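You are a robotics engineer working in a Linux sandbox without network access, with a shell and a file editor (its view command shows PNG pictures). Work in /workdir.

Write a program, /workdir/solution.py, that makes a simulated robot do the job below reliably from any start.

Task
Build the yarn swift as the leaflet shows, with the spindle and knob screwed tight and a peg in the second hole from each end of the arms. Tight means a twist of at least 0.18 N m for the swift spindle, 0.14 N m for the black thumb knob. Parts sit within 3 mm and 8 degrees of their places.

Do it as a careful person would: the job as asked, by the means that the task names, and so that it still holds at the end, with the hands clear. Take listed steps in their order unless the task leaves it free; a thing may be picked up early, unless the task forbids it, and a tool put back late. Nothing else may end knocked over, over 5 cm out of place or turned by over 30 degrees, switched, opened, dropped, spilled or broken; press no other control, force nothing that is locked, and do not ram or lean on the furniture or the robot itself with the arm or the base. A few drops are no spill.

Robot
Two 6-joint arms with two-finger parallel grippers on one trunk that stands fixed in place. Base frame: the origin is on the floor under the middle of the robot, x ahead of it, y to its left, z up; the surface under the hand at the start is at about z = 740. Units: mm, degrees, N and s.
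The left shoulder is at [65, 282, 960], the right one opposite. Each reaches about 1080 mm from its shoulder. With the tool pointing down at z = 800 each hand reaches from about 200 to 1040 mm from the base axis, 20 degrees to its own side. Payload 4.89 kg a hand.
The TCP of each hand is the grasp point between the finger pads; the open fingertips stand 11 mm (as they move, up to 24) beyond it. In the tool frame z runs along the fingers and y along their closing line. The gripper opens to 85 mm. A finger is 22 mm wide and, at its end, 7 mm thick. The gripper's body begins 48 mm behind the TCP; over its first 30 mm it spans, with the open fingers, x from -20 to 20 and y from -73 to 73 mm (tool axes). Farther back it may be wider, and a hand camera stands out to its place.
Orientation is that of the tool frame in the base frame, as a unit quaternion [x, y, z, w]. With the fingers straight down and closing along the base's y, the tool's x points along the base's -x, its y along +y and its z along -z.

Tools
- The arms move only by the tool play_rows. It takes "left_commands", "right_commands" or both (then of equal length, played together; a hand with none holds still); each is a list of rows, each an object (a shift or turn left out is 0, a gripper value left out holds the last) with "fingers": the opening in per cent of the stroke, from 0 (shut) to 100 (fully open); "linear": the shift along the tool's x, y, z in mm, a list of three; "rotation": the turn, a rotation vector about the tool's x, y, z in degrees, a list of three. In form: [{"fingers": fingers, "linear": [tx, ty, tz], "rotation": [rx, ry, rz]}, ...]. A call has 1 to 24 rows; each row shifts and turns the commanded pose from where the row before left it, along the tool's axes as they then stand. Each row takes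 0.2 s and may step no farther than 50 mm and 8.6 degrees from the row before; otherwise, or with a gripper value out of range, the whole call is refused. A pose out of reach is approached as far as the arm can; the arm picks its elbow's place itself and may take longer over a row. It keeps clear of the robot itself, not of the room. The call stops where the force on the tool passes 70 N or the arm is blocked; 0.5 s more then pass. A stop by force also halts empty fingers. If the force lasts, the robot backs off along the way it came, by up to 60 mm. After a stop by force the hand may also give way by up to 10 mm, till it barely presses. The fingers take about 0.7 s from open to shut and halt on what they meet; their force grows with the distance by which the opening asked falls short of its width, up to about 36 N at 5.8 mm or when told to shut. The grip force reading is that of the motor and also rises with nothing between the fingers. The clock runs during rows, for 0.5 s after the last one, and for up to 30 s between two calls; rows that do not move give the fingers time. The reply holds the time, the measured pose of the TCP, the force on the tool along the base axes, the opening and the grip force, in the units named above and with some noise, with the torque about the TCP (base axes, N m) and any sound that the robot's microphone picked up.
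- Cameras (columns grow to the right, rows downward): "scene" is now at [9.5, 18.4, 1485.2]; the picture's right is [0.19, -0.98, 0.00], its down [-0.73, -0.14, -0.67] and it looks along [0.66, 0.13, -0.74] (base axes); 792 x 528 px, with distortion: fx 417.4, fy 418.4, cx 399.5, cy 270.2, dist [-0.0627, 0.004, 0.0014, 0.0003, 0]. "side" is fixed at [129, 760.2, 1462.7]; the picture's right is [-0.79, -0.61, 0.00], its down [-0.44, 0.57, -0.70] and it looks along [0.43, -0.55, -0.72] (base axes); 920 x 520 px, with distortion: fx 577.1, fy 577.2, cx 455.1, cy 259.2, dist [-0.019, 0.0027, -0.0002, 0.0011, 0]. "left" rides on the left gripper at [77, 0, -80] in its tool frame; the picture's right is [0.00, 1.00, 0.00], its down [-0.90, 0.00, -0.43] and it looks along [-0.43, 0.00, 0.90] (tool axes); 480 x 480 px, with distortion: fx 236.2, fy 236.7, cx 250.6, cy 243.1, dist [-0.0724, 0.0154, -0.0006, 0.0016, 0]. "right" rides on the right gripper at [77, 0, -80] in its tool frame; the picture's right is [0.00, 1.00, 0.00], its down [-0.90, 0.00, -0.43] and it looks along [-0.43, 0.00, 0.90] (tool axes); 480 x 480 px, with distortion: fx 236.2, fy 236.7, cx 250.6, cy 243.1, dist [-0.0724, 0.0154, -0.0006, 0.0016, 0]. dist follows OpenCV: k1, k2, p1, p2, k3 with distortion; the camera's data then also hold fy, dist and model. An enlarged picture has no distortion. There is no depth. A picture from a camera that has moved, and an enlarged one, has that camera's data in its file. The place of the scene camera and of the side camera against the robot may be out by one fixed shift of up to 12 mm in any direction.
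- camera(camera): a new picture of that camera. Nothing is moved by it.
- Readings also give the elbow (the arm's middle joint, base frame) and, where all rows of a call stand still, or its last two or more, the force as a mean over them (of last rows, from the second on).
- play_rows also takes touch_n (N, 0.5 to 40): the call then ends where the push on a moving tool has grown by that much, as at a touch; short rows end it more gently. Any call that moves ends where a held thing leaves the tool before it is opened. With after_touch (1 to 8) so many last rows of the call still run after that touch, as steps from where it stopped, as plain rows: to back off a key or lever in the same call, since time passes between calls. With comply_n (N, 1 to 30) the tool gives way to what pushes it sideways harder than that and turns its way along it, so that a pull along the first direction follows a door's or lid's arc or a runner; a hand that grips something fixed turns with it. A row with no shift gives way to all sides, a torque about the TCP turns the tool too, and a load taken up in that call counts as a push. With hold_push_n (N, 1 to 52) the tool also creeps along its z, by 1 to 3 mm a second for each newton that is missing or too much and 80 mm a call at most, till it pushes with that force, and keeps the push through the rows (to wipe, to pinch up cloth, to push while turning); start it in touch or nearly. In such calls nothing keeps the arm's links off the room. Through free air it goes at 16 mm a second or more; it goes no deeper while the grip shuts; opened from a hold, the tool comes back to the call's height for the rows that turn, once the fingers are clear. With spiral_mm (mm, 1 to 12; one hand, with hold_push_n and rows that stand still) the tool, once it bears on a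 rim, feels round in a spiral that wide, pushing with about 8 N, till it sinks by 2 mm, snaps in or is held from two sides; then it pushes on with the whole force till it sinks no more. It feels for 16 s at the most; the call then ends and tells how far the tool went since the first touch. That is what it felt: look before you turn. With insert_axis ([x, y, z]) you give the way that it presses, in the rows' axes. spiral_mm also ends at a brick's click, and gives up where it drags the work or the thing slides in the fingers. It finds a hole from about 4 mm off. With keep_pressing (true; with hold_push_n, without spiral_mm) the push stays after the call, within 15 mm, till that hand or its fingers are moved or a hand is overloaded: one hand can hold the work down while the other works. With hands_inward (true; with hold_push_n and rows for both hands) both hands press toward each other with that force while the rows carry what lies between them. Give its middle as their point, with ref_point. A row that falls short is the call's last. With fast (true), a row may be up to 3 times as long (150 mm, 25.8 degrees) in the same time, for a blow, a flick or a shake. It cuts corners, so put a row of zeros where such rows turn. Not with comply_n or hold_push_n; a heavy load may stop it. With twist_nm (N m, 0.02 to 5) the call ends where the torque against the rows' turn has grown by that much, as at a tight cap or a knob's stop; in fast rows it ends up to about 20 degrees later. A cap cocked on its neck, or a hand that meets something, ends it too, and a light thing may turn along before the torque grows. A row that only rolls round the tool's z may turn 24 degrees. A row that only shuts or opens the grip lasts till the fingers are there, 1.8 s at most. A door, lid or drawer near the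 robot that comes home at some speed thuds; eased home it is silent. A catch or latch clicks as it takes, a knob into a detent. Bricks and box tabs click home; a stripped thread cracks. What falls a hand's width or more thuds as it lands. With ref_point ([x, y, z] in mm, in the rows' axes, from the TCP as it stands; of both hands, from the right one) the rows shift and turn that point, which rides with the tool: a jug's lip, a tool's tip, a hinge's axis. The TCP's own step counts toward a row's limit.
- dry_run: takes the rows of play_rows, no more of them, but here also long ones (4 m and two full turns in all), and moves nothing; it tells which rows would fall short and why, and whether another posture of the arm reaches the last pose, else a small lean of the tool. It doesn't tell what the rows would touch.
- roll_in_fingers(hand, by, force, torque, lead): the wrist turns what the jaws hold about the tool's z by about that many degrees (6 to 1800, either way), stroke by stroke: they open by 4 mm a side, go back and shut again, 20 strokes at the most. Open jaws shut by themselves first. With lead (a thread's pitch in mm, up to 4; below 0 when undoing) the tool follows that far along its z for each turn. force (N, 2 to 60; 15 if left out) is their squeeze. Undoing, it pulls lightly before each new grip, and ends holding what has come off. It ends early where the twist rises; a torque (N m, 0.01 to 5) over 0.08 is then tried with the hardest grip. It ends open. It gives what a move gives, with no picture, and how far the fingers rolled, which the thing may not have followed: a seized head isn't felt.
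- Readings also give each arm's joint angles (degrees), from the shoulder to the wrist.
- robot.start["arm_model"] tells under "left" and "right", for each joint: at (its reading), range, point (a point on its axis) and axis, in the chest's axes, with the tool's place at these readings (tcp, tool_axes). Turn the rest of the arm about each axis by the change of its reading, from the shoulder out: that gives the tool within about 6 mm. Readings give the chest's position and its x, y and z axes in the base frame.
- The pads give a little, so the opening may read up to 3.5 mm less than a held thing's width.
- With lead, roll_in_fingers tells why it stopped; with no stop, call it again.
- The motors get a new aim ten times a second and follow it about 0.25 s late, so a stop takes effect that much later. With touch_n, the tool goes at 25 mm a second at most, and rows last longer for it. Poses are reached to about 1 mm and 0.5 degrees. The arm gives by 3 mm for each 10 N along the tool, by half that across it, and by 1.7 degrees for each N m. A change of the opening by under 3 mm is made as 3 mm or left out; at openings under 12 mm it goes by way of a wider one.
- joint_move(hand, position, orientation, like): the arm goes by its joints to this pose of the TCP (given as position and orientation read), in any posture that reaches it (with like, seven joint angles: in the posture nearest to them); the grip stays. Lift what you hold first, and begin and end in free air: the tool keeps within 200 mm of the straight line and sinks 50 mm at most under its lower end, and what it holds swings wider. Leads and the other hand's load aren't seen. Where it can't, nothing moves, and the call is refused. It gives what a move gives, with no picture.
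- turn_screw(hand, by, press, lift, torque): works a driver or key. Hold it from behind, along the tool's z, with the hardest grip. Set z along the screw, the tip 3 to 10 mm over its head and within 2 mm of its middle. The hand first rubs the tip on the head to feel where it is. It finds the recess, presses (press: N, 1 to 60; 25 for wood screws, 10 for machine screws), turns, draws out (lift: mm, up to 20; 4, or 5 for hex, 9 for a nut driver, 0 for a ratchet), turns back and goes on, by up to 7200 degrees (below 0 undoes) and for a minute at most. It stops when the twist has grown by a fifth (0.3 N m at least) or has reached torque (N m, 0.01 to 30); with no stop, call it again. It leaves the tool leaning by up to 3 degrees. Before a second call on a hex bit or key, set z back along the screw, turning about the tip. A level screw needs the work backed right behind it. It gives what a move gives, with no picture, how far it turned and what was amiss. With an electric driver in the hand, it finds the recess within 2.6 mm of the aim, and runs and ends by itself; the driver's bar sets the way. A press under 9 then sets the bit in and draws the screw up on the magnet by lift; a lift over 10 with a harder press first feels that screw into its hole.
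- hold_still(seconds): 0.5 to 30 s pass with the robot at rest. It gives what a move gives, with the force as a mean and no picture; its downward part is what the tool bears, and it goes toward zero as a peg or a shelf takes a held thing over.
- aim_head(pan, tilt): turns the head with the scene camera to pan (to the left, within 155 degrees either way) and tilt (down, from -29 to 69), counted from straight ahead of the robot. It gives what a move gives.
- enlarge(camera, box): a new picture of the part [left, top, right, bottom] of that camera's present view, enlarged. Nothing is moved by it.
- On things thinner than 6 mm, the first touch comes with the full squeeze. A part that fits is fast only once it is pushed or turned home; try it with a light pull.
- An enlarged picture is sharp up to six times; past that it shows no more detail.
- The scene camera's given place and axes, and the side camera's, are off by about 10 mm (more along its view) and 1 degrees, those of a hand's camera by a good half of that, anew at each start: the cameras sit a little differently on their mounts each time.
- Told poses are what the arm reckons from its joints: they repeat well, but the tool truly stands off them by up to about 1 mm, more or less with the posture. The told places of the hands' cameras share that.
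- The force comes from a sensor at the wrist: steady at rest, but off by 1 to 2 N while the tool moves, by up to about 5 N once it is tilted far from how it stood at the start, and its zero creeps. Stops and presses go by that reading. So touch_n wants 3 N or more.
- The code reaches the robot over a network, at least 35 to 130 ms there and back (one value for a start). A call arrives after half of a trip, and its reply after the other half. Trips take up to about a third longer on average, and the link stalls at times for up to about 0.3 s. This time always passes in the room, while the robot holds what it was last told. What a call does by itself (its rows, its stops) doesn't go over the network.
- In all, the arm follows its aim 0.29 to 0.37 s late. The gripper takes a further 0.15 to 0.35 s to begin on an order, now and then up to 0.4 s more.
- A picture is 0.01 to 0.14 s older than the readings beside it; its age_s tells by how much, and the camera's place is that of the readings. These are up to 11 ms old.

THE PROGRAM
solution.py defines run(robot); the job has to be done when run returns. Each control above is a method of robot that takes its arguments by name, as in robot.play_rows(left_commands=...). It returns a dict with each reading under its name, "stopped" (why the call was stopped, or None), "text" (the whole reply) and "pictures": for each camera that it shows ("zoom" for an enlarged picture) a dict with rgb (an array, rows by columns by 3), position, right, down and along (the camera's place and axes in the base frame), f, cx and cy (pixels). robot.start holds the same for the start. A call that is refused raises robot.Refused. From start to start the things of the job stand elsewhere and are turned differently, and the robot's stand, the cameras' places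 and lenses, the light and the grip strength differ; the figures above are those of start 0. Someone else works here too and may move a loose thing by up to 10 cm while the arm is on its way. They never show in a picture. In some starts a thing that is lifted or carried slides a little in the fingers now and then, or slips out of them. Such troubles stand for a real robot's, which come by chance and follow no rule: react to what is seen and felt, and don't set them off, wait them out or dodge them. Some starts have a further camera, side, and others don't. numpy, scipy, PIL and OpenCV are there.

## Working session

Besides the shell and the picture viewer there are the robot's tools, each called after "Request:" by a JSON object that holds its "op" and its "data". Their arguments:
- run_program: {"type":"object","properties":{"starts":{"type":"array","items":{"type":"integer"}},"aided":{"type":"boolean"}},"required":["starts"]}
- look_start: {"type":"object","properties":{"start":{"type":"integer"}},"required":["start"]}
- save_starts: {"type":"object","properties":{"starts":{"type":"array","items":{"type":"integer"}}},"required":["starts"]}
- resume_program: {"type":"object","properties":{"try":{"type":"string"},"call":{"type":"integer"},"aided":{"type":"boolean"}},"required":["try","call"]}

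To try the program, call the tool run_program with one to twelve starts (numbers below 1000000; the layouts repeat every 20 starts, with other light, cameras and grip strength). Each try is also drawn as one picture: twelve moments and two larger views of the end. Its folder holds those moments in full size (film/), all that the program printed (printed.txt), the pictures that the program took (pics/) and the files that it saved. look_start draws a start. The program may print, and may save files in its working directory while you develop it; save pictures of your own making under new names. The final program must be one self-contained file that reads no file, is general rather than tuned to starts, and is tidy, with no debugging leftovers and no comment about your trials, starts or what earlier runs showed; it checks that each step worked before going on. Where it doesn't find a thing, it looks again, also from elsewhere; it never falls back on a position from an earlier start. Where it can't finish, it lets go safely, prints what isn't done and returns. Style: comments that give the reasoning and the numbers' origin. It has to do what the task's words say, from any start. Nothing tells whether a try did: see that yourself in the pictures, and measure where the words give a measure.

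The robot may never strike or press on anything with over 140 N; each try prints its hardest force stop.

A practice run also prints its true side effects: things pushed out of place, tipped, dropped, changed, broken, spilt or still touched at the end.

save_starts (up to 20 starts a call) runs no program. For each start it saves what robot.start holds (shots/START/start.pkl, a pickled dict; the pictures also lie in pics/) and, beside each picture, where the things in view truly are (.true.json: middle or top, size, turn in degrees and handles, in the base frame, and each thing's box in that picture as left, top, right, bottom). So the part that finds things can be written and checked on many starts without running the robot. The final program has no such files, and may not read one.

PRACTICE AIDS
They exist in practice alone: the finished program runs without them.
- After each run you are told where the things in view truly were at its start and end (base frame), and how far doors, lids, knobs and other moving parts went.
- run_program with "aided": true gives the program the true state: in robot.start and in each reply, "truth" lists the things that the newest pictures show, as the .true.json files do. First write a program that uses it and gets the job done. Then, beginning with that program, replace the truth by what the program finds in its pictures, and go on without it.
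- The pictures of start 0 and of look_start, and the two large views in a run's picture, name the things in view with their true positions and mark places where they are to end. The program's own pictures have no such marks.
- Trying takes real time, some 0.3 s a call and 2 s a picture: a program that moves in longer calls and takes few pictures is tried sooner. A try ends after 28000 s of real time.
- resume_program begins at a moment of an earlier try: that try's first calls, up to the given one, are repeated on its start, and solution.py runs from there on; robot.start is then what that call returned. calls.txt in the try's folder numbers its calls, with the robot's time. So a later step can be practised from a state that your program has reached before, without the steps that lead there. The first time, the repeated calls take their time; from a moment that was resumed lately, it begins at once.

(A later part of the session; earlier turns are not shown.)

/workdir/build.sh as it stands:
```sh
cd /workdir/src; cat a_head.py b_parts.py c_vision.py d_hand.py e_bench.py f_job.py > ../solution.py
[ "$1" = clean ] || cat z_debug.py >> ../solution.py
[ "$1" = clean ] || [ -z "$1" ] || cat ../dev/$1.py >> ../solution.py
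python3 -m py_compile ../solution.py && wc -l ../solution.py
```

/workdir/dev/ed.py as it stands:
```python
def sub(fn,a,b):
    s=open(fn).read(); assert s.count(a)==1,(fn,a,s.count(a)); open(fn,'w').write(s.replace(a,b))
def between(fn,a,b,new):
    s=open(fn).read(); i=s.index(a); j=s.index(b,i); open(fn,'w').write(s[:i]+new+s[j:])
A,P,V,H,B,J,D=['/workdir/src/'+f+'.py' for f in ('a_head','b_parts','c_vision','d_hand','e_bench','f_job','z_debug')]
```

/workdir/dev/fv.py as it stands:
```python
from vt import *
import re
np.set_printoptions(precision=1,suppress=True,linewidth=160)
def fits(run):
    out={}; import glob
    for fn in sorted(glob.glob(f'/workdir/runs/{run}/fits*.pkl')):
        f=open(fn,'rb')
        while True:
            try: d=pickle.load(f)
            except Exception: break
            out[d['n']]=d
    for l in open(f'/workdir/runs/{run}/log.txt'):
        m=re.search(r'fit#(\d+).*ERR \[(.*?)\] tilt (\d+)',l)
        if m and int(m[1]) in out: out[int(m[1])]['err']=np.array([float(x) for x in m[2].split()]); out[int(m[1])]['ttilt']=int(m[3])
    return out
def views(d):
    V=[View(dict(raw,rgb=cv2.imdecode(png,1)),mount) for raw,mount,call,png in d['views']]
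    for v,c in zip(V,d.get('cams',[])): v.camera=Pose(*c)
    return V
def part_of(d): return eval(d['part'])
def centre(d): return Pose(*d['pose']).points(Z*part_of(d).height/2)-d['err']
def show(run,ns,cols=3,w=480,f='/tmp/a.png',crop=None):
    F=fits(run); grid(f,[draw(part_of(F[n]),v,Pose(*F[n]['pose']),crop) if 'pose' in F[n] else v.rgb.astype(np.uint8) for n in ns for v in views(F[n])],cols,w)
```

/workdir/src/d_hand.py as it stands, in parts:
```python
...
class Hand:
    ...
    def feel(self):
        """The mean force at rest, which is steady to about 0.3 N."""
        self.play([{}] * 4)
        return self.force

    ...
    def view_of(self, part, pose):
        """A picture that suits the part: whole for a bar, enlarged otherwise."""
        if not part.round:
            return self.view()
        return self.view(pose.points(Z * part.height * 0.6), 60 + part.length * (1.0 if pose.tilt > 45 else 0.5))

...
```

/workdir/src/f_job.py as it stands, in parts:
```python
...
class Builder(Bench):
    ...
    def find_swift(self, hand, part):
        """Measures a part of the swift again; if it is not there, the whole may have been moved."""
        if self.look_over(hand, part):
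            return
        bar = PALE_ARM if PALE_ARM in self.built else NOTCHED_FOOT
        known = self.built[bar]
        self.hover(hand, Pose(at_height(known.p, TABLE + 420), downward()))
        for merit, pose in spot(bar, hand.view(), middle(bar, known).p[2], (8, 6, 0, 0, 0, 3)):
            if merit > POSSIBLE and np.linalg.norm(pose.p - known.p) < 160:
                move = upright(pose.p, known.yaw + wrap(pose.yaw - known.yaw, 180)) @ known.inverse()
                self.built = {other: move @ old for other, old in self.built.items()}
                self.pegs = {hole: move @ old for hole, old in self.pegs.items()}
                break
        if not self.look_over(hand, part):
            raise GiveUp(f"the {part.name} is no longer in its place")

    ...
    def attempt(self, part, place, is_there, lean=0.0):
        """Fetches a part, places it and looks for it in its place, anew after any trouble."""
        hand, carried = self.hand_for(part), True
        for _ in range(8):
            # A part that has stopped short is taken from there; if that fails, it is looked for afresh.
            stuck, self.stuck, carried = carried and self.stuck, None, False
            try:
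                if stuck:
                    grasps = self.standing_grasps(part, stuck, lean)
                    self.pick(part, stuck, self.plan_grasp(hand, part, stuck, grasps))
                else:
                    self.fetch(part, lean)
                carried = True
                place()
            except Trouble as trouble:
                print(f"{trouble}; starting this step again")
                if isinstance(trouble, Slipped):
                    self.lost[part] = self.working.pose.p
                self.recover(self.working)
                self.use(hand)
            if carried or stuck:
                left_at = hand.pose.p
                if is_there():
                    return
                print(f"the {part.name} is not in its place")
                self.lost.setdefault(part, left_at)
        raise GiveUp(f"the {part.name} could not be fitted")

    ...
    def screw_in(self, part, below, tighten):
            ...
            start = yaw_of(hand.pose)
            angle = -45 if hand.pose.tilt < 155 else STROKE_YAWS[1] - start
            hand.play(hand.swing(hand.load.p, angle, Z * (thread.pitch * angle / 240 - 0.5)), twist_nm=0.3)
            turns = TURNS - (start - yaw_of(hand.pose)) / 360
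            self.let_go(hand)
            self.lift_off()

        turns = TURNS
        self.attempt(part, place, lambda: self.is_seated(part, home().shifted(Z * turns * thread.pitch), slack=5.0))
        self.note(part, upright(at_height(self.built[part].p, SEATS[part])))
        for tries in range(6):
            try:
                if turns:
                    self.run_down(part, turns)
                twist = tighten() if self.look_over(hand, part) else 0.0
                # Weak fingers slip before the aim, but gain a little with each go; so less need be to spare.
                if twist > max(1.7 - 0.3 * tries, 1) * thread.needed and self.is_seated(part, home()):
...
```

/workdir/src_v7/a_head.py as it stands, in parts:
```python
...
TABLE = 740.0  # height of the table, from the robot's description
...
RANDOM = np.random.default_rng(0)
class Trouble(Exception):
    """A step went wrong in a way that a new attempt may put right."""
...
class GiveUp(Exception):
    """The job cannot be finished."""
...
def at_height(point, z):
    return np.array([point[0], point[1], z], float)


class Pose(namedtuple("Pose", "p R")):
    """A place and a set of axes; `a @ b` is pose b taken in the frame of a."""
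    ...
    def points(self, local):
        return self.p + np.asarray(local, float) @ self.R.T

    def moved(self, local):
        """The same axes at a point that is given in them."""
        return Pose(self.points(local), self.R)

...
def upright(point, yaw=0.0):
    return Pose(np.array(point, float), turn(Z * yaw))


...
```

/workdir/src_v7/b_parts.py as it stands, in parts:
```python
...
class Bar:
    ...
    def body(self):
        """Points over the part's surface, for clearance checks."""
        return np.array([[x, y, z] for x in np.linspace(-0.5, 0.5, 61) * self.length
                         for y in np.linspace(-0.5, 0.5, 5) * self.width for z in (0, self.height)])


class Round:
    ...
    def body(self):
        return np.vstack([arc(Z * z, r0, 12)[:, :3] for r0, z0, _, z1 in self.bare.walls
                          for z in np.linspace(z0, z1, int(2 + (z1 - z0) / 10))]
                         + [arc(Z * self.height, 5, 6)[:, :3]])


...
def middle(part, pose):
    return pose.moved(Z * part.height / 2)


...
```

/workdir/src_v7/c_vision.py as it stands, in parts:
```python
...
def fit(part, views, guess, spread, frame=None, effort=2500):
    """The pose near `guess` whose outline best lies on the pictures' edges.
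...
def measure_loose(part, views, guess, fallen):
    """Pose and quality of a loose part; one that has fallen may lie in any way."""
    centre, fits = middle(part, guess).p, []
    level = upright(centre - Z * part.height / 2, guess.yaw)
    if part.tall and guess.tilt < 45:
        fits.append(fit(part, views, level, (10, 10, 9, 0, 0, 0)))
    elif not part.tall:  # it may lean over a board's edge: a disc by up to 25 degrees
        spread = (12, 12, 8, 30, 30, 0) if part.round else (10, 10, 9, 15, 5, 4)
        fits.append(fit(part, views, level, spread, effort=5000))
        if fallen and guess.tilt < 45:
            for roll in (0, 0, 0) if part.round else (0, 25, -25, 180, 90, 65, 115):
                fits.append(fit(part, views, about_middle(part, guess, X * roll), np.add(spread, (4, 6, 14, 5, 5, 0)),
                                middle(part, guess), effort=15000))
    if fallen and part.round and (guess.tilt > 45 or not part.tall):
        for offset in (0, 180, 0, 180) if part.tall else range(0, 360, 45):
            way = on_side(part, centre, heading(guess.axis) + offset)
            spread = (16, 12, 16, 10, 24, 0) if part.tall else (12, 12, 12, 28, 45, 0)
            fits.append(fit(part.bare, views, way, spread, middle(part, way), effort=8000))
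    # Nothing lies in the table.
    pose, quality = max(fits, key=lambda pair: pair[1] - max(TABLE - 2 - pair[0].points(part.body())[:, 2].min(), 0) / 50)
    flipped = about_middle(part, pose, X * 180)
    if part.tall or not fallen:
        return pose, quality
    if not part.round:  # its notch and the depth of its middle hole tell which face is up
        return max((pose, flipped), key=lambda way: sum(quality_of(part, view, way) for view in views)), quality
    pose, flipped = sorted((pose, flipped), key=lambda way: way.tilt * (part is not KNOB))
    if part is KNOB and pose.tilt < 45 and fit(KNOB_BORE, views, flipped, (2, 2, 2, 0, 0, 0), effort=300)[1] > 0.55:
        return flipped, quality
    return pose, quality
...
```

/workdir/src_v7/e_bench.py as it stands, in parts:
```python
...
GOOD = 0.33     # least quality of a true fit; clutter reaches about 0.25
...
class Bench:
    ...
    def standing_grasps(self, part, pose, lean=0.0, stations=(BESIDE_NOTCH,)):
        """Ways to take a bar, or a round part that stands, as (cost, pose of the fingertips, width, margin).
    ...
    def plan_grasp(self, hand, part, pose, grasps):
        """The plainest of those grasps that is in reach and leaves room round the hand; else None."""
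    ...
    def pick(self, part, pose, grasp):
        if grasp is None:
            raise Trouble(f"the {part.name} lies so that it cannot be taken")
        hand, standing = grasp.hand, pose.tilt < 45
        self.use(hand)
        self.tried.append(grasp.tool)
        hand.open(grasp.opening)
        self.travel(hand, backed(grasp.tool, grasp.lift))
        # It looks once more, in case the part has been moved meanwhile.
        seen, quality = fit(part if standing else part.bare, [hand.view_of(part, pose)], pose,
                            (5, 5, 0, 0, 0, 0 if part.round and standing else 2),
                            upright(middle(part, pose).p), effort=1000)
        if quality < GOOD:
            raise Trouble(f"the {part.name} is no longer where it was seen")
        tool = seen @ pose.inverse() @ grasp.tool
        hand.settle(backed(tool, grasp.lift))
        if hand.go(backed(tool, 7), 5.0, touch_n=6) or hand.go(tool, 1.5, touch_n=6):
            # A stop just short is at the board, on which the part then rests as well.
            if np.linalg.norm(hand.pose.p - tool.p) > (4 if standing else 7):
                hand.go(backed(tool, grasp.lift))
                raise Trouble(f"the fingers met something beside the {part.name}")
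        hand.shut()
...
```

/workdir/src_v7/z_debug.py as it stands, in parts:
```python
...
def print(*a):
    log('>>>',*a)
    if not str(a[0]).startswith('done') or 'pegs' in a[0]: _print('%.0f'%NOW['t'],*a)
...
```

```bash
cd /workdir && awk '$1>150 && $1<520' runs/051_start99/log.txt | grep -v "spot\|touch_n\|lower 778" | cut -c1-175 | head -120
```

```text
 169.3 c97   mount left [3.21, 3.96, -8.46, -0.24, 0.26, -0.02] [602.2 102.8 740. ] tilt 0.0 yaw 44.8
 169.3 c97 >>> done: lay the notched foot
 174.7 c100   survey#11 left [ 638.9  461.  1138.7]
 180.8 c104   fit#12 measure_loose cross foot q 0.76 [625.9 363.4 745.6] tilt 1.5 yaw 0.2 d [0.7 2.3 0.9] | ERR [-1.1  0.1 -0.4] tilt 0 dyaw 0.2
 180.8 c104   grasp left cross foot [626.  362.8 746. ] tilt 0.0 yaw 0.2 tool yaw 0 pitch 0 open 52 room 3.0
 184.6 c107   fit#13 pick cross foot q 0.60 [628.  365.8 746. ] tilt 0.0 yaw 0.1 d [2.1 3.  0. ] | ERR [-29.    0.8   0. ] tilt 0 dyaw 0.1
 193.5 c112   shut w 40.1 [663.5 365.8 772.3]
 198.4 c115   fit#14 measure_grip cross foot q 0.43 [642.4 142.3 788.8] tilt 0.4 yaw -45.1 d [ 0.9  0.1 -0.8] | ERR [-19.6  21.2  -0.2] tilt 0 dyaw -0.1
 198.4 c115   held [34.9  0.7 27.1] axis [-0.3 -0.2]
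 198.4 c116   fit#15 check notched foot q 0.62 [602.4 103.1 740. ] tilt 0.0 yaw 45.0 d [0.2 0.3 0. ] | ERR [-0.6  1.1  0. ] tilt 0 dyaw 0.0
 203.7 c119        land off [-0.14  0.05  0.66] calls 2
 208.2 c120        lower 748.0 off [0.3 0.  3.3] STOP [-0.2 -0.8  0.8]
 208.2 c120 >>> the cross foot stopped 11 mm short; trying again
 212.7 c123   fit#16 measure_grip cross foot q 0.43 [641.  141.6 789.3] tilt 0.3 yaw -45.2 d [ 0.  -0.2 -0.1] | ERR [-19.   20.7  -0.7] tilt 0 dyaw -0.2
 212.7 c123   held [34.7  0.6 27.2] axis [-0.4 -0.2]
 212.7 c124   fit#17 check notched foot q 0.61 [602.3 103.  740. ] tilt 0.0 yaw 44.9 d [-0.1 -0.1  0. ] | ERR [-0.7  1.   0. ] tilt 0 dyaw -0.1
 222.7 c130        land off [-0.13  0.2  -0.15] calls 5
 227.1 c131        lower 748.0 off [0.4 0.1 3.1] STOP [-0.9 -0.6  1. ]
 227.1 c131 >>> the cross foot stopped 11 mm short; trying again
 231.7 c134   fit#18 measure_grip cross foot q 0.44 [641.  141.9 789. ] tilt 0.3 yaw -44.7 d [-0.2  0.   0.1] | ERR [-19.9  21.   -1. ] tilt 0 dyaw 0.3
 231.7 c134   held [34.9  0.5 27.1] axis [-0.4 -0.2]
 231.7 c135   fit#19 check notched foot q 0.62 [602.2 102.9 740. ] tilt 0.0 yaw 45.0 d [-0.2 -0.1  0. ] | ERR [-0.8  0.9  0. ] tilt 0 dyaw 0.0
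 240.1 c140        land off [0.21 0.04 0.67] calls 4
 244.6 c141        lower 748.0 off [ 0.4 -0.1  3.2] STOP [-0.4 -0.4  1.2]
 244.6 c141 >>> the cross foot stopped 11 mm short; trying again
 249.2 c144   fit#20 measure_grip cross foot q 0.45 [641.2 141.4 788.8] tilt 0.2 yaw -45.2 d [0.6 0.1 0.1] | ERR [-18.8  20.4  -1.2] tilt 0 dyaw -0.2
 249.2 c144   held [34.6  1.  27. ] axis [-0.4 -0.2]
 249.2 c145   fit#21 check notched foot q 0.61 [602.3 103.3 740. ] tilt 0.0 yaw 45.0 d [0.1 0.4 0. ] | ERR [-0.7  1.3  0. ] tilt 0 dyaw -0.0
 254.4 c148        land off [-0.03 -0.16 -0.36] calls 2
 258.9 c149        lower 748.0 off [0.1 0.  3.4] STOP [-0.8 -0.5  1. ]
 258.9 c149 >>> the cross foot stopped 11 mm short; trying again
 263.5 c152   fit#22 measure_grip cross foot q 0.45 [640.9 142.3 788.7] tilt 0.2 yaw -45.2 d [-0.5  0.1 -0.3] | ERR [-20.1  21.2  -1.3] tilt 0 dyaw -0.2
 263.5 c152   held [35.   0.8 27.2] axis [-0.6 -0.2]
 263.5 c153   fit#23 check notched foot q 0.62 [602.1 103.  740. ] tilt 0.0 yaw 45.0 d [-0.2 -0.3  0. ] | ERR [-0.9  1.   0. ] tilt 0 dyaw 0.0
 270.3 c157        land off [ 0.08 -0.05 -0.06] calls 3
 273.0 c158        lower 748.0 off [ 0.7  0.3 12.7] STOP [ 0.4 -0.1  0.5]
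 273.0 c158 >>> the cross foot stopped 21 mm short; trying again
 276.9 c161   fit#24 measure_grip cross foot q 0.44 [641.3 141.7 789.3] tilt 0.1 yaw -44.9 d [0.  0.3 0.4] | ERR [-19.8  20.7  -0.7] tilt 1 dyaw 0.1
 276.9 c161   held [35.1  1.  26.9] axis [-0.7 -0.2]
 276.9 c162   fit#25 check notched foot q 0.63 [602.1 103.1 740. ] tilt 0.0 yaw 45.0 d [0.  0.1 0. ] | ERR [-0.9  1.1  0. ] tilt 0 dyaw -0.0
 282.3 c165        land off [ 0.19 -0.    0.18] calls 2
 286.8 c166        lower 748.0 off [ 0.6 -0.1  3.3] STOP [-0.9 -0.5  1.9]
 286.8 c166 >>> the cross foot stopped 11 mm short; trying again
 291.4 c169   fit#26 measure_grip cross foot q 0.44 [641.3 141.7 789. ] tilt 0.2 yaw -44.9 d [ 0.2 -0.2  0.3] | ERR [-19.7  20.8  -1. ] tilt 1 dyaw 0.1
 291.4 c169   held [34.8  1.  26.5] axis [-0.8 -0.2]
 291.4 c170   fit#27 check notched foot q 0.61 [602.4 103.6 740. ] tilt 0.0 yaw 44.9 d [0.3 0.5 0. ] | ERR [-0.6  1.6  0. ] tilt 0 dyaw -0.1
 296.6 c173        land off [ 0.15  0.04 -0.12] calls 2
 299.5 c174        lower 748.0 off [ 0.7  0.4 12.3] STOP [-0.4 -0.1 -0.6]
 299.5 c174 >>> the cross foot stopped 20 mm short; trying again
 303.4 c177   fit#28 measure_grip cross foot q 0.44 [641.5 142.1 788.3] tilt 0.1 yaw -45.1 d [-0.  -0.2 -0.2] | ERR [-19.5  20.1  -0.7] tilt 0 dyaw -0.1
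 303.4 c177   held [34.7  0.9 26.8] axis [-0.9 -0.2]
 303.4 c178   fit#29 check notched foot q 0.62 [602.2 102.9 740. ] tilt 0.0 yaw 44.9 d [-0.1 -0.7  0. ] | ERR [-0.8  0.9  0. ] tilt 0 dyaw -0.1
 315.0 c185        land off [0.16 0.02 0.03] calls 6
 319.5 c186        lower 748.0 off [0.3 0.2 3.2] STOP [-0.3 -0.3  0.4]
 319.5 c186 >>> the cross foot stopped 11 mm short; trying again
 325.4 c190   fit#30 measure_grip cross foot q 0.44 [641.2 141.8 789. ] tilt 0.4 yaw -45.0 d [0.1 0.  0. ] | ERR [-18.8  20.9  -1. ] tilt 1 dyaw -0.0
 325.4 c190   held [34.6  1.  26.7] axis [-0.8 -0.2]
 325.4 c191   fit#31 check notched foot q 0.61 [602.  102.9 740. ] tilt 0.0 yaw 45.1 d [-0.2  0.1  0. ] | ERR [0.  0.9 0. ] tilt 0 dyaw 0.1
 340.1 c200        land off [-0.14 -0.17 -0.1 ] calls 8
 344.6 c201        lower 748.0 off [0.3 0.1 3.4] STOP [-1.  -0.5  0.7]
 344.6 c201 >>> the cross foot stopped 11 mm short; trying again
 350.4 c205   fit#32 measure_grip cross foot q 0.44 [640.5 141.8 789.5] tilt 0.3 yaw -44.9 d [0.  0.2 0. ] | ERR [-19.5  20.7  -0.5] tilt 0 dyaw 0.1
 350.4 c205   held [34.7  1.1 26.7] axis [-1.  -0.2]
 350.4 c206   fit#33 check notched foot q 0.62 [601.8 102.9 740. ] tilt 0.0 yaw 45.1 d [-0.2 -0.   0. ] | ERR [-0.2  0.9  0. ] tilt 0 dyaw 0.1
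 355.7 c209        land off [-0.04 -0.16  0.16] calls 2
 358.5 c210        lower 748.0 off [-0.1 -0.8 13.1] STOP [-1.5 -1.5  0.3]
 358.5 c210 >>> the cross foot stopped 21 mm short; trying again
 363.8 c214   fit#34 measure_grip cross foot q 0.44 [640.9 141.3 789.3] tilt 0.1 yaw -44.9 d [-0.1 -0.1  0. ] | ERR [-19.1  20.3  -0.7] tilt 0 dyaw 0.1
 363.8 c214   held [34.7  0.9 26.7] axis [-0.9 -0.2]
 363.8 c215   fit#35 check notched foot q 0.64 [602.1 102.8 740. ] tilt 0.0 yaw 45.1 d [ 0.2 -0.2  0. ] | ERR [0.1 0.8 0. ] tilt 0 dyaw 0.1
 370.7 c219        land off [-0.25  0.09 -0.25] calls 3
 373.3 c220        lower 748.0 off [ 0.3  0.4 14.6] STOP [-1.  -0.5 -1. ]
 373.3 c220 >>> the cross foot stopped 23 mm short; trying again
 378.6 c224   fit#36 measure_grip cross foot q 0.44 [641.5 141.4 789.4] tilt 0.3 yaw -45.0 d [ 0.2 -0.1  0.5] | ERR [-18.6  20.4  -0.6] tilt 0 dyaw 0.0
 378.6 c224   held [34.5  1.  26.2] axis [-0.9 -0.2]
 378.6 c225   fit#37 check notched foot q 0.63 [602. 103. 740.] tilt 0.0 yaw 45.0 d [-0.1  0.2  0. ] | ERR [0. 1. 0.] tilt 0 dyaw 0.0
 390.1 c232        land off [ 0.23 -0.07  0.1 ] calls 6
 392.9 c233        lower 748.0 off [-0.4 -0.7 13.5] STOP [-1.3 -1.2 -0.5]
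 392.9 c233 >>> the cross foot stopped 21 mm short; trying again
 396.8 c236   fit#38 measure_grip cross foot q 0.45 [641.2 142.3 788.4] tilt 0.2 yaw -45.1 d [-0.2  0.2 -0.1] | ERR [-18.8  20.3  -0.6] tilt 0 dyaw -0.1
 396.8 c236   held [34.8  0.9 26.4] axis [-1.2 -0.2]
 396.8 c237   fit#39 check notched foot q 0.62 [602.1 102.8 740. ] tilt 0.0 yaw 45.0 d [ 0.1 -0.1  0. ] | ERR [0.1 0.8 0. ] tilt 0 dyaw 0.0
 402.1 c240        land off [ 0.32  0.03 -0.08] calls 2
 404.5 c241        lower 748.0 off [ 0.4  0.4 14.9] STOP [-0.9 -0.1 -0.9]
 404.5 c241 >>> the cross foot stopped 23 mm short; trying again
 409.8 c245   fit#40 measure_grip cross foot q 0.44 [641.4 141.1 789.2] tilt 0.2 yaw -45.2 d [-0.1 -0.1 -0.1] | ERR [-18.7  20.1  -0.8] tilt 0 dyaw -0.2
 409.8 c245   held [34.8  0.8 26.5] axis [-1.2 -0.2]
 409.8 c246   fit#41 check notched foot q 0.62 [601.8 102.8 740. ] tilt 0.0 yaw 45.0 d [-0.3 -0.   0. ] | ERR [-0.2  0.8  0. ] tilt 0 dyaw 0.0
 419.7 c252        land off [-0.1   0.04 -0.36] calls 5
 422.6 c253        lower 748.0 off [ 0.   0.4 12.4] STOP [-0.9 -0.4 -1.2]
 422.6 c253 >>> the cross foot stopped 20 mm short; trying again
 427.9 c257   fit#42 measure_grip cross foot q 0.44 [641.5 141.7 789.1] tilt 0.7 yaw -44.9 d [ 0.3 -0.  -0.3] | ERR [-18.6  20.8  -0.9] tilt 1 dyaw 0.1
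 427.9 c257   held [34.6  1.  26.8] axis [-1.  -0.2]
 427.9 c258   fit#43 check notched foot q 0.62 [602.  103.5 740. ] tilt 0.0 yaw 45.3 d [0.2 0.7 0. ] | ERR [-0.   1.5  0. ] tilt 0 dyaw 0.3
 433.2 c261        land off [ 0.06 -0.07 -0.17] calls 2
 437.7 c262        lower 748.0 off [ 0.4 -0.3  3.1] STOP [-1.  -0.4  1.4]
 437.7 c262 >>> the cross foot stopped 11 mm short; trying again
 440.7 c263 >>> the cross foot does not go in; starting this step again
 462.2 c275   fit#44 is_seated cross foot q 0.10 [601.1 103.4 732. ] tilt 0.5 yaw 135.3 d [ -0.9  -0.2 -11. ] | ERR [ -55.9 -260.5  -14. ] tilt 0 dyaw -44.7
 465.3 c277   fit#45 check cross foot q 0.12 [600.7 102.9 740. ] tilt 0.0 yaw 134.3 d [-1.3 -0.7  0. ] | ERR [ -56.3 -261.1   -6. ] tilt 0 dyaw -45.7
 467.4 c279   fit#46 check cross foot q 0.11 [600.  102.1 740. ] tilt 0.0 yaw 142.9 d [-2.  -1.5  0. ] | ERR [ -57.  -261.9   -6. ] tilt 0 dyaw -37.1
 467.4 c279 >>> the cross foot is not in its place
 471.7 c282   survey#47 left [ 662.9  364.4 1069.4]
 479.9 c286   fit#48 measure_loose cross foot q 0.76 [655.5 365.  745.5] tilt 1.2 yaw 0.0 d [0.3 1.2 0. ] | ERR [-1.5  0.8 -0.5] tilt 0 dyaw 0.0
 479.9 c286   fit#49 measure_loose cross foot q 0.76 [655.5 365.  745.5] tilt 1.2 yaw 0.0 d [ 0.3  0.8 -0. ] | ERR [-1.5  0.8 -0.5] tilt 0 dyaw 0.0
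 479.9 c286   fit#50 measure_loose cross foot q 0.44 [657.3 375.  740.9] tilt 22.9 yaw -0.0 d [ 2.   5.8 -5.8] | ERR [ 0.2  6.3 -6. ] tilt 0 dyaw -0.0
 479.9 c286   fit#51 measure_loose cross foot q 0.68 [655.4 363.9 745.8] tilt 3.6 yaw 0.0 d [ 0.2  4.8 -0.7] | ERR [-1.6  0.6 -0.2] tilt 0 dyaw 0.0
 479.9 c286   fit#52 measure_loose cross foot q 0.57 [653.6 364.5 769.9] tilt 179.1 yaw 77.7 d [-1.6  0.9  0.4] | ERR [-3.4  0.7 -0. ] tilt 0 dyaw -0.0
 479.9 c286   fit#53 measure_loose cross foot q 0.48 [657.4 370.7 751.2] tilt 107.0 yaw -89.9 d [ 2.1 -5.2 -6.6] | ERR [  0.4  -4.8 -10.3] tilt 0 dyaw 0.1
 479.9 c286   fit#54 measure_loose cross foot q 0.35 [659.4 374.9 753. ] tilt 59.1 yaw -90.2 d [4.2 0.  0.3] | ERR [2.3 0.6 1.1] tilt 0 dyaw -0.1
 479.9 c286   fit#55 measure_loose cross foot q 0.48 [657.3 370.7 751.4] tilt 107.4 yaw -89.9 d [  2.1  -3.9 -11.5] | ERR [  0.3  -4.8 -10.2] tilt 0 dyaw 0.1
 479.9 c286   grasp left cross foot [655.6 364.5 746. ] tilt 0.0 yaw 0.0 tool yaw 0 pitch 0 open 52 room 3.0
 487.6 c289   fit#56 pick cross foot q 0.84 [655.4 365.4 746. ] tilt 0.0 yaw -0.1 d [-0.1  0.8  0. ] | ERR [-1.6  1.4  0. ] tilt 0 dyaw -0.1
 496.5 c294   shut w 40.1 [691.4 365.1 772.1]
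 501.4 c297   fit#57 measure_grip cross foot q 0.54 [640.3 142.4 787.7] tilt 0.2 yaw -44.4 d [ 1.1 -0.1 -1.5] | ERR [ 0.3  1.4 -1.3] tilt 0 dyaw -0.4
 501.4 c297   held [35.3  1.1 27.3] axis [-0.4 -0.3]
 501.4 c298   fit#58 check notched foot q 0.62 [602.2 103.2 740. ] tilt 0.0 yaw 45.3 d [ 0.2 -0.4  0. ] | ERR [0.2 1.2 0. ] tilt 0 dyaw 0.3
 506.5 c301        land off [0.11 0.23 0.18] calls 2
 511.1 c302        lower 748.0 off [ 0.1  0.1 -0.2]  [-1.  -0.1 -0.7]
 512.6 c303        lower 744.0 off [ 0.1  0.1 -1. ]  [-1.  -0.7 -0.8]
```

```bash
cd /workdir/dev && cat > ml2.py <<'EOF'
from fv import *
import glob
from multiprocessing import Pool
cv2.setNumThreads(1)
def job(run):
    out=[]; F=fits(run); seen=set()
    for n,d in sorted(F.items()):
        if d['who'] in('measure_grip','pick') and d['part'] in('NOTCHED_FOOT','CROSS_FOOT','PALE_ARM','DARK_ARM') and 'err' in d:
            if (d['who'],d['part']) in seen: continue
            seen.add((d['who'],d['part']))
            part=part_of(d); c=centre(d); g=Pose(*d['pose'])
            V=views(d); e=lambda p:np.linalg.norm((middle(part,p).p-c)[:2])
            a=fit(part,V,g,(100,1.5,0,0,0,0),effort=3000)
            s=RANDOM.uniform(15,90)*RANDOM.choice([-1,1])
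            w=fit(part,V,Pose(*d['guess']).moved(X*s),d['spread'],Pose(*d['frame']),effort=d['effort'])
            b=fit(part,V,w[0],(100,1.5,0,0,0,0),effort=3000)
            out.append((run,n,d['who'],d['part'],e(g),d['q'],e(a[0]),a[1],s,w[1],e(b[0]),b[1]))
    return out
runs=[r.split('/')[-1] for r in sorted(glob.glob('/workdir/runs/048*')+glob.glob('/workdir/runs/051*'))]
with Pool(2) as p: R=sum(p.map(job,runs),[])
print(len(R))
for r in R:
    if max(r[4],r[6],r[10])>3: print('%s #%d %s %s | old %.1f q%.2f | wide %.1f q%.2f | shifted %.0f q%.2f -> %.1f q%.2f'%r)
for w in ('pick','measure_grip'):
  for k in ('NOTCHED_FOOT','CROSS_FOOT','PALE_ARM','DARK_ARM'): print(w,k,[np.round(np.percentile([r[i] for r in R if r[3]==k and r[2]==w and r[4]<3],[0,50,100]),2).tolist() for i in (5,9)])
EOF
time OMP_NUM_THREADS=1 python3 ml2.py
```

```text
176
048_start62 #14 measure_grip CROSS_FOOT | old 0.2 q0.69 | wide 0.2 q0.69 | shifted 46 q0.53 -> 46.1 q0.53
048_start62 #64 measure_grip DARK_ARM | old 0.5 q0.53 | wide 0.5 q0.52 | shifted -28 q0.41 -> 4.8 q0.41
048_start64 #9 measure_grip NOTCHED_FOOT | old 0.3 q0.74 | wide 0.3 q0.74 | shifted -44 q0.32 -> 3.4 q0.40
048_start64 #68 measure_grip DARK_ARM | old 0.6 q0.65 | wide 0.7 q0.64 | shifted -58 q0.29 -> 11.0 q0.33
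048_start65 #62 measure_grip PALE_ARM | old 0.4 q0.67 | wide 0.4 q0.66 | shifted -27 q0.34 -> 6.2 q0.41
048_start65 #69 measure_grip DARK_ARM | old 0.8 q0.67 | wide 0.8 q0.66 | shifted -28 q0.43 -> 3.8 q0.55
048_start67 #14 measure_grip CROSS_FOOT | old 0.4 q0.57 | wide 29.7 q0.51 | shifted 39 q0.46 -> 29.7 q0.51
048_start67 #58 measure_grip DARK_ARM | old 0.4 q0.53 | wide 0.4 q0.53 | shifted -86 q0.33 -> 27.4 q0.41
048_start70 #25 measure_grip CROSS_FOOT | old 0.9 q0.67 | wide 16.7 q0.57 | shifted -39 q0.41 -> 16.5 q0.56
048_start70 #69 measure_grip DARK_ARM | old 1.4 q0.54 | wide 1.4 q0.53 | shifted 23 q0.31 -> 3.3 q0.45
048_start71 #51 measure_grip PALE_ARM | old 0.9 q0.54 | wide 0.9 q0.54 | shifted 89 q0.29 -> 89.0 q0.29
048_start71 #58 measure_grip DARK_ARM | old 0.8 q0.52 | wide 0.8 q0.52 | shifted 68 q0.23 -> 95.1 q0.33
048_start73 #14 measure_grip CROSS_FOOT | old 1.2 q0.65 | wide 1.1 q0.65 | shifted 39 q0.51 -> 45.2 q0.51
048_start73 #58 measure_grip DARK_ARM | old 0.9 q0.62 | wide 0.9 q0.62 | shifted -86 q0.35 -> 5.1 q0.47
051_start82 #14 measure_grip CROSS_FOOT | old 0.6 q0.60 | wide 43.7 q0.45 | shifted -20 q0.53 -> 42.3 q0.49
051_start82 #51 measure_grip PALE_ARM | old 1.1 q0.53 | wide 1.1 q0.52 | shifted 89 q0.31 -> 89.7 q0.31
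051_start82 #58 measure_grip DARK_ARM | old 0.5 q0.49 | wide 94.4 q0.39 | shifted 68 q0.24 -> 95.5 q0.39
051_start89 #70 measure_grip DARK_ARM | old 0.9 q0.39 | wide 94.1 q0.30 | shifted 45 q0.23 -> 93.8 q0.28
051_start95 #58 measure_grip DARK_ARM | old 1.5 q0.51 | wide 1.5 q0.51 | shifted 45 q0.29 -> 100.7 q0.24
051_start96 #34 measure_grip CROSS_FOOT | old 0.9 q0.58 | wide 0.9 q0.57 | shifted 74 q0.34 -> 45.4 q0.45
051_start96 #78 measure_grip DARK_ARM | old 0.2 q0.48 | wide 0.4 q0.48 | shifted 62 q0.22 -> 97.8 q0.33
051_start97 #63 measure_grip DARK_ARM | old 0.9 q0.48 | wide 0.9 q0.47 | shifted 85 q0.27 -> 84.4 q0.27
051_start98 #14 measure_grip CROSS_FOOT | old 1.4 q0.60 | wide 30.5 q0.52 | shifted -49 q0.42 -> 1.3 q0.60
051_start99 #13 pick CROSS_FOOT | old 29.0 q0.60 | wide 1.0 q0.84 | shifted -88 q0.49 -> 22.5 q0.60
051_start99 #14 measure_grip CROSS_FOOT | old 28.9 q0.43 | wide 1.3 q0.62 | shifted 74 q0.30 -> 0.9 q0.52
051_start99 #101 measure_grip DARK_ARM | old 1.3 q0.42 | wide 1.3 q0.42 | shifted 62 q0.17 -> 96.0 q0.27
pick NOTCHED_FOOT [[0.63, 0.8, 0.83], [0.26, 0.31, 0.52]]
pick CROSS_FOOT [[0.8, 0.84, 0.88], [0.46, 0.53, 0.7]]
pick PALE_ARM [[0.54, 0.76, 0.79], [0.25, 0.29, 0.48]]
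pick DARK_ARM [[0.73, 0.78, 0.82], [0.29, 0.36, 0.41]]
measure_grip NOTCHED_FOOT [[0.61, 0.74, 0.8], [0.18, 0.31, 0.44]]
measure_grip CROSS_FOOT [[0.52, 0.67, 0.71], [0.34, 0.43, 0.53]]
measure_grip PALE_ARM [[0.47, 0.56, 0.71], [0.21, 0.28, 0.35]]
measure_grip DARK_ARM [[0.39, 0.54, 0.7], [0.17, 0.29, 0.43]]
real	1m4.701s
user	1m51.355s
sys	0m2.565s
```

```bash
cd /workdir/dev && cat > e2.py <<'EOF'
from ed import *
sub(V,'''        fits.append(fit(part, views, level, spread, effort=5000))
        if fallen and guess.tilt < 45:
            for roll in (0, 0, 0) if part.round else (0, 25, -25, 180, 90, 65, 115):
''','''        fits.append(fit(part, views, level, spread, effort=5000))
        if part.round:  # what was sighted may be its shadow
            beside, _ = fit(part, views, upright(at_height(centre, TABLE + 3)), (24, 24, 6, 0, 0, 0), effort=6000)
            fits.append(fit(part, views, beside, spread, effort=5000))
        if fallen and guess.tilt < 45:
            for roll in (0, 0) if part.round else (0, 25, -25, 180, 90, 65, 115):
''')
sub(V,'''    pose, quality = max(fits, key=lambda pair: pair[1] - max(TABLE - 2 - pair[0].points(part.body())[:, 2].min(), 0) / 50)
''','''    fits = [(pose, quality - max(TABLE - 2 - pose.points(part.body())[:, 2].min(), 0) / 50) for pose, quality in fits]
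    pose, quality = max(fits, key=lambda pair: pair[1])
''')
sub(B,'''        seen, quality = fit(part if standing else part.bare, [hand.view_of(part, pose)], pose,
                            (5, 5, 0, 0, 0, 0 if part.round and standing else 2),
                            upright(middle(part, pose).p), effort=1000)
        if quality < GOOD:
''','''        view, shape = hand.view_of(part, pose), part if standing else part.bare
        seen, quality = fit(shape, [view], pose, (5, 5, 0, 0, 0, 0 if part.round and standing else 2),
                            upright(middle(part, pose).p), effort=1000)
        # Moved along its length, a bar still matches with its sides.
        if quality < GOOD or not part.round and fit(part, [view], seen, (105, 1.5, 0, 0, 0, 0))[1] > quality + 0.08:
''')
sub(J,'''            raise GiveUp(f"the {part.name} is no longer in its place")''','''            raise Trouble(f"the {part.name} is no longer in its place")''')
sub(J,'''                    grasps = self.standing_grasps(part, stuck, lean)
                    self.pick(part, stuck, self.plan_grasp(hand, part, stuck, grasps))
''','''                    unladen, grasps = hand.feel(), self.standing_grasps(part, stuck, lean)
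                    self.pick(part, stuck, self.plan_grasp(hand, part, stuck, grasps))
                    if (unladen - hand.feel())[2] > 3:  # no one part weighs over 2 N
                        raise Trouble(f"the swift comes up with the {part.name}")
''')
sub(J,"thread.pitch), slack=5.0))","thread.pitch), slack=4.0))")
EOF
python3 e2.py; cd ..; grep -h "is_seated \(spindle\|thumb\)" runs/048_*/log.txt runs/051_*/log.txt | awk '{print}' | sed 's/.*is_seated//' | cut -c1-150 | awk '{ if ($0 ~ /spindle/) print }' | sed 's/tilt 0.0 yaw [-0-9.]*//' | awk 'NR%2==1' | head -24; grep -h "is_seated thumb" runs/048_*/log.txt | sed 's/.*is_seated//; s/tilt 0.0 yaw [-0-9.]*//' | awk 'NR%2==1' | head -12; grep -h "land off" runs/051_*/log.txt | awk '{print $NF}' | sort -n | uniq -c | awk '{printf "%s:%s ",$2,$1}'; python3 dev/pg.py 051 | tail -5
```

```text
 spindle q 0.62 [552.7 101.  747.5]  d [-0.9  0.  -3.1] | ERR [-0.3  0.  -0.5] tilt 0
 spindle q 0.62 [602.4 168.5 747.8]  d [ 0.2  0.7 -2.9] | ERR [ 0.4 -0.5 -0.2] tilt 0
 spindle q 0.58 [512.4 181.  747.4]  d [-1.7 -0.1 -3.2] | ERR [-0.6  0.  -0.6] tilt 0
 spindle q 0.60 [577.4 -19.8 747.2]  d [-0.5 -1.8 -3.4] | ERR [-0.6 -1.8 -0.8] tilt 0
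 spindle q 0.61 [558.  129.9 747.9]  d [ 0.3 -0.1 -2.8] | ERR [ 0.  -0.1 -0.1] tilt 0
 spindle q 0.59 [553.9  62.2 747.5]  d [-0.1  1.  -3.2] | ERR [-0.1  0.2 -0.5] tilt 0
 spindle q 0.63 [554.5  -8.9 747. ]  d [-0.4  0.8 -3.7] | ERR [ 0.5  1.1 -1. ] tilt 0
 spindle q 0.59 [701.9  -5.9 748. ]  d [-0.2  0.7 -2.6] | ERR [-0.1  0.1  0. ] tilt 0
 spindle q 0.61 [669.8 135.6 748.3]  d [-0.9 -0.9 -2.4] | ERR [-1.2 -0.4  0.3] tilt 0
 spindle q 0.61 [602.6 -33.  748.2]  d [ 0.1  1.1 -2.5] | ERR [-0.4  0.   0.2] tilt 0
 spindle q 0.60 [650.6 121.6 747.8]  d [ 0.7 -0.5 -2.9] | ERR [-0.4 -0.4 -0.2] tilt 0
 spindle q 0.59 [604.  171.6 748.8]  d [ 0.3  1.9 -1.9] | ERR [1.  0.6 0.8] tilt 0
 spindle q 0.61 [553.1 130.1 747.3]  d [-1.1 -0.1 -3.3] | ERR [ 0.1  0.1 -0.7] tilt 0
 spindle q 0.64 [600.6  51.  747.7]  d [-0.9 -1.6 -2.9] | ERR [-0.4  0.  -0.3] tilt 0
 spindle q 0.64 [602.4 170.5 747.9]  d [-0.4  0.2 -2.8] | ERR [-0.6 -0.5 -0.1] tilt 0
 spindle q 0.63 [654.6 -39.1 747.7]  d [-0.1 -0.5 -3. ] | ERR [-0.4 -0.1 -0.3] tilt 0
 spindle q 0.62 [552.9  49.9 747.8]  d [-1.3 -0.2 -2.8] | ERR [-1.1 -0.1 -0.2] tilt 0
 spindle q 0.59 [601.7  97.4 748.2]  d [-0.6  0.9 -2.4] | ERR [-0.3  0.4  0.2] tilt 0
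 spindle q 0.61 [567.   52.5 747.9]  d [-1.6 -0.2 -2.8] | ERR [-1.   0.5 -0.1] tilt 0
 spindle q 0.57 [654.5  58.8 747.6]  d [-0.  0. -3.] | ERR [ 0.5 -0.2 -0.4] tilt 0
 spindle q 0.63 [604.  100.5 747.7]  d [ 0.8 -1.2 -3. ] | ERR [-0.  -0.5 -0.3] tilt 0
 spindle q 0.64 [601.4 101.9 747.6]  d [ 0.4 -0.5 -3.1] | ERR [ 0.4  0.9 -0.4] tilt 0
 thumb knob q 0.59 [552.7 101.1 845.5]  d [ 0.9 -0.2 -3.1] | ERR [-0.3  0.1 -0.5] tilt 0
 thumb knob q 0.62 [599.6 169.4 846.2]  d [-0.4  0.4 -2.5] | ERR [-0.4  0.4  0.2] tilt 0
 thumb knob q 0.65 [509.6 181.9 846.2]  d [ 0.2 -0.4 -2.5] | ERR [-0.4 -0.1  0.2] tilt 0
 thumb knob q 0.65 [575.3 -20.2 845. ]  d [ 0.9 -0.5 -3.7] | ERR [ 0.3 -1.2 -1. ] tilt 0
 thumb knob q 0.63 [556.5 129.7 846.5]  d [-0.1 -0.1 -2.2] | ERR [-0.5 -0.3  0.5] tilt 0
 thumb knob q 0.65 [553.7  62.7 845.7]  d [ 0.5 -1.  -2.9] | ERR [-0.3  0.7 -0.3] tilt 0
 thumb knob q 0.60 [552.5  -6.4 844.9]  d [ 0.7  1.6 -3.8] | ERR [ 0.5  0.6 -1.1] tilt 0
 thumb knob q 0.62 [701.   -4.9 845.3]  d [ 0.9 -0.5 -3.4] | ERR [ 1.   0.1 -0.7] tilt 0
 thumb knob q 0.64 [670.  135.5 846.1]  d [ 0.9 -0.5 -2.5] | ERR [-1.  -0.5  0.1] tilt 0
 thumb knob q 0.58 [601.1 -33.  845.9]  d [ 0.2 -0.3 -2.8] | ERR [ 0.1 -0.  -0.1] tilt 0
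2:58 3:38 4:20 5:16 6:19 7:4 8:12 9:2 10:4 11:4 12:1 13:2 15:2 19:1 20:1 32:1 36:1 051.98 hd -141 q 54 60 75 63 76 63 off(out,t)  0.1, 0.2  0.2, 0.4  0.2, 0.4 sag 0.0 -0.0 0.0 0.0 
051.99 hd   41 q 51 60 62 67 63 67 off(out,t) -0.0, 0.2 -0.3,-0.2 -0.1,-0.1 sag 0.0 0.0 0.0 0.4 
051.99 hd  132 q 66 59 57 63 60 63 off(out,t)  0.0,-0.0  0.0,-0.1  0.1, 0.0 sag 0.1 0.0 0.1 -0.0 
051.99 hd  -48 q 57 52 72 61 74 62 off(out,t)  0.0, 0.1  0.0, 0.0 -0.1,-0.1 sag -0.0 -0.0 -0.0 0.0 
051.99 hd -139 q 54 61 74 61 75 61 off(out,t)  0.1,-0.2 -0.1,-0.2 -0.1,-0.2 sag 0.0 0.0 0.0 0.0 
```

```bash
cd /workdir/dev && python3 -c "
from ed import *
sub(J,'thread.pitch), slack=4.0))','thread.pitch)))')
" && cd .. && sh build.sh drop
```

```text
2279 ../solution.py
```

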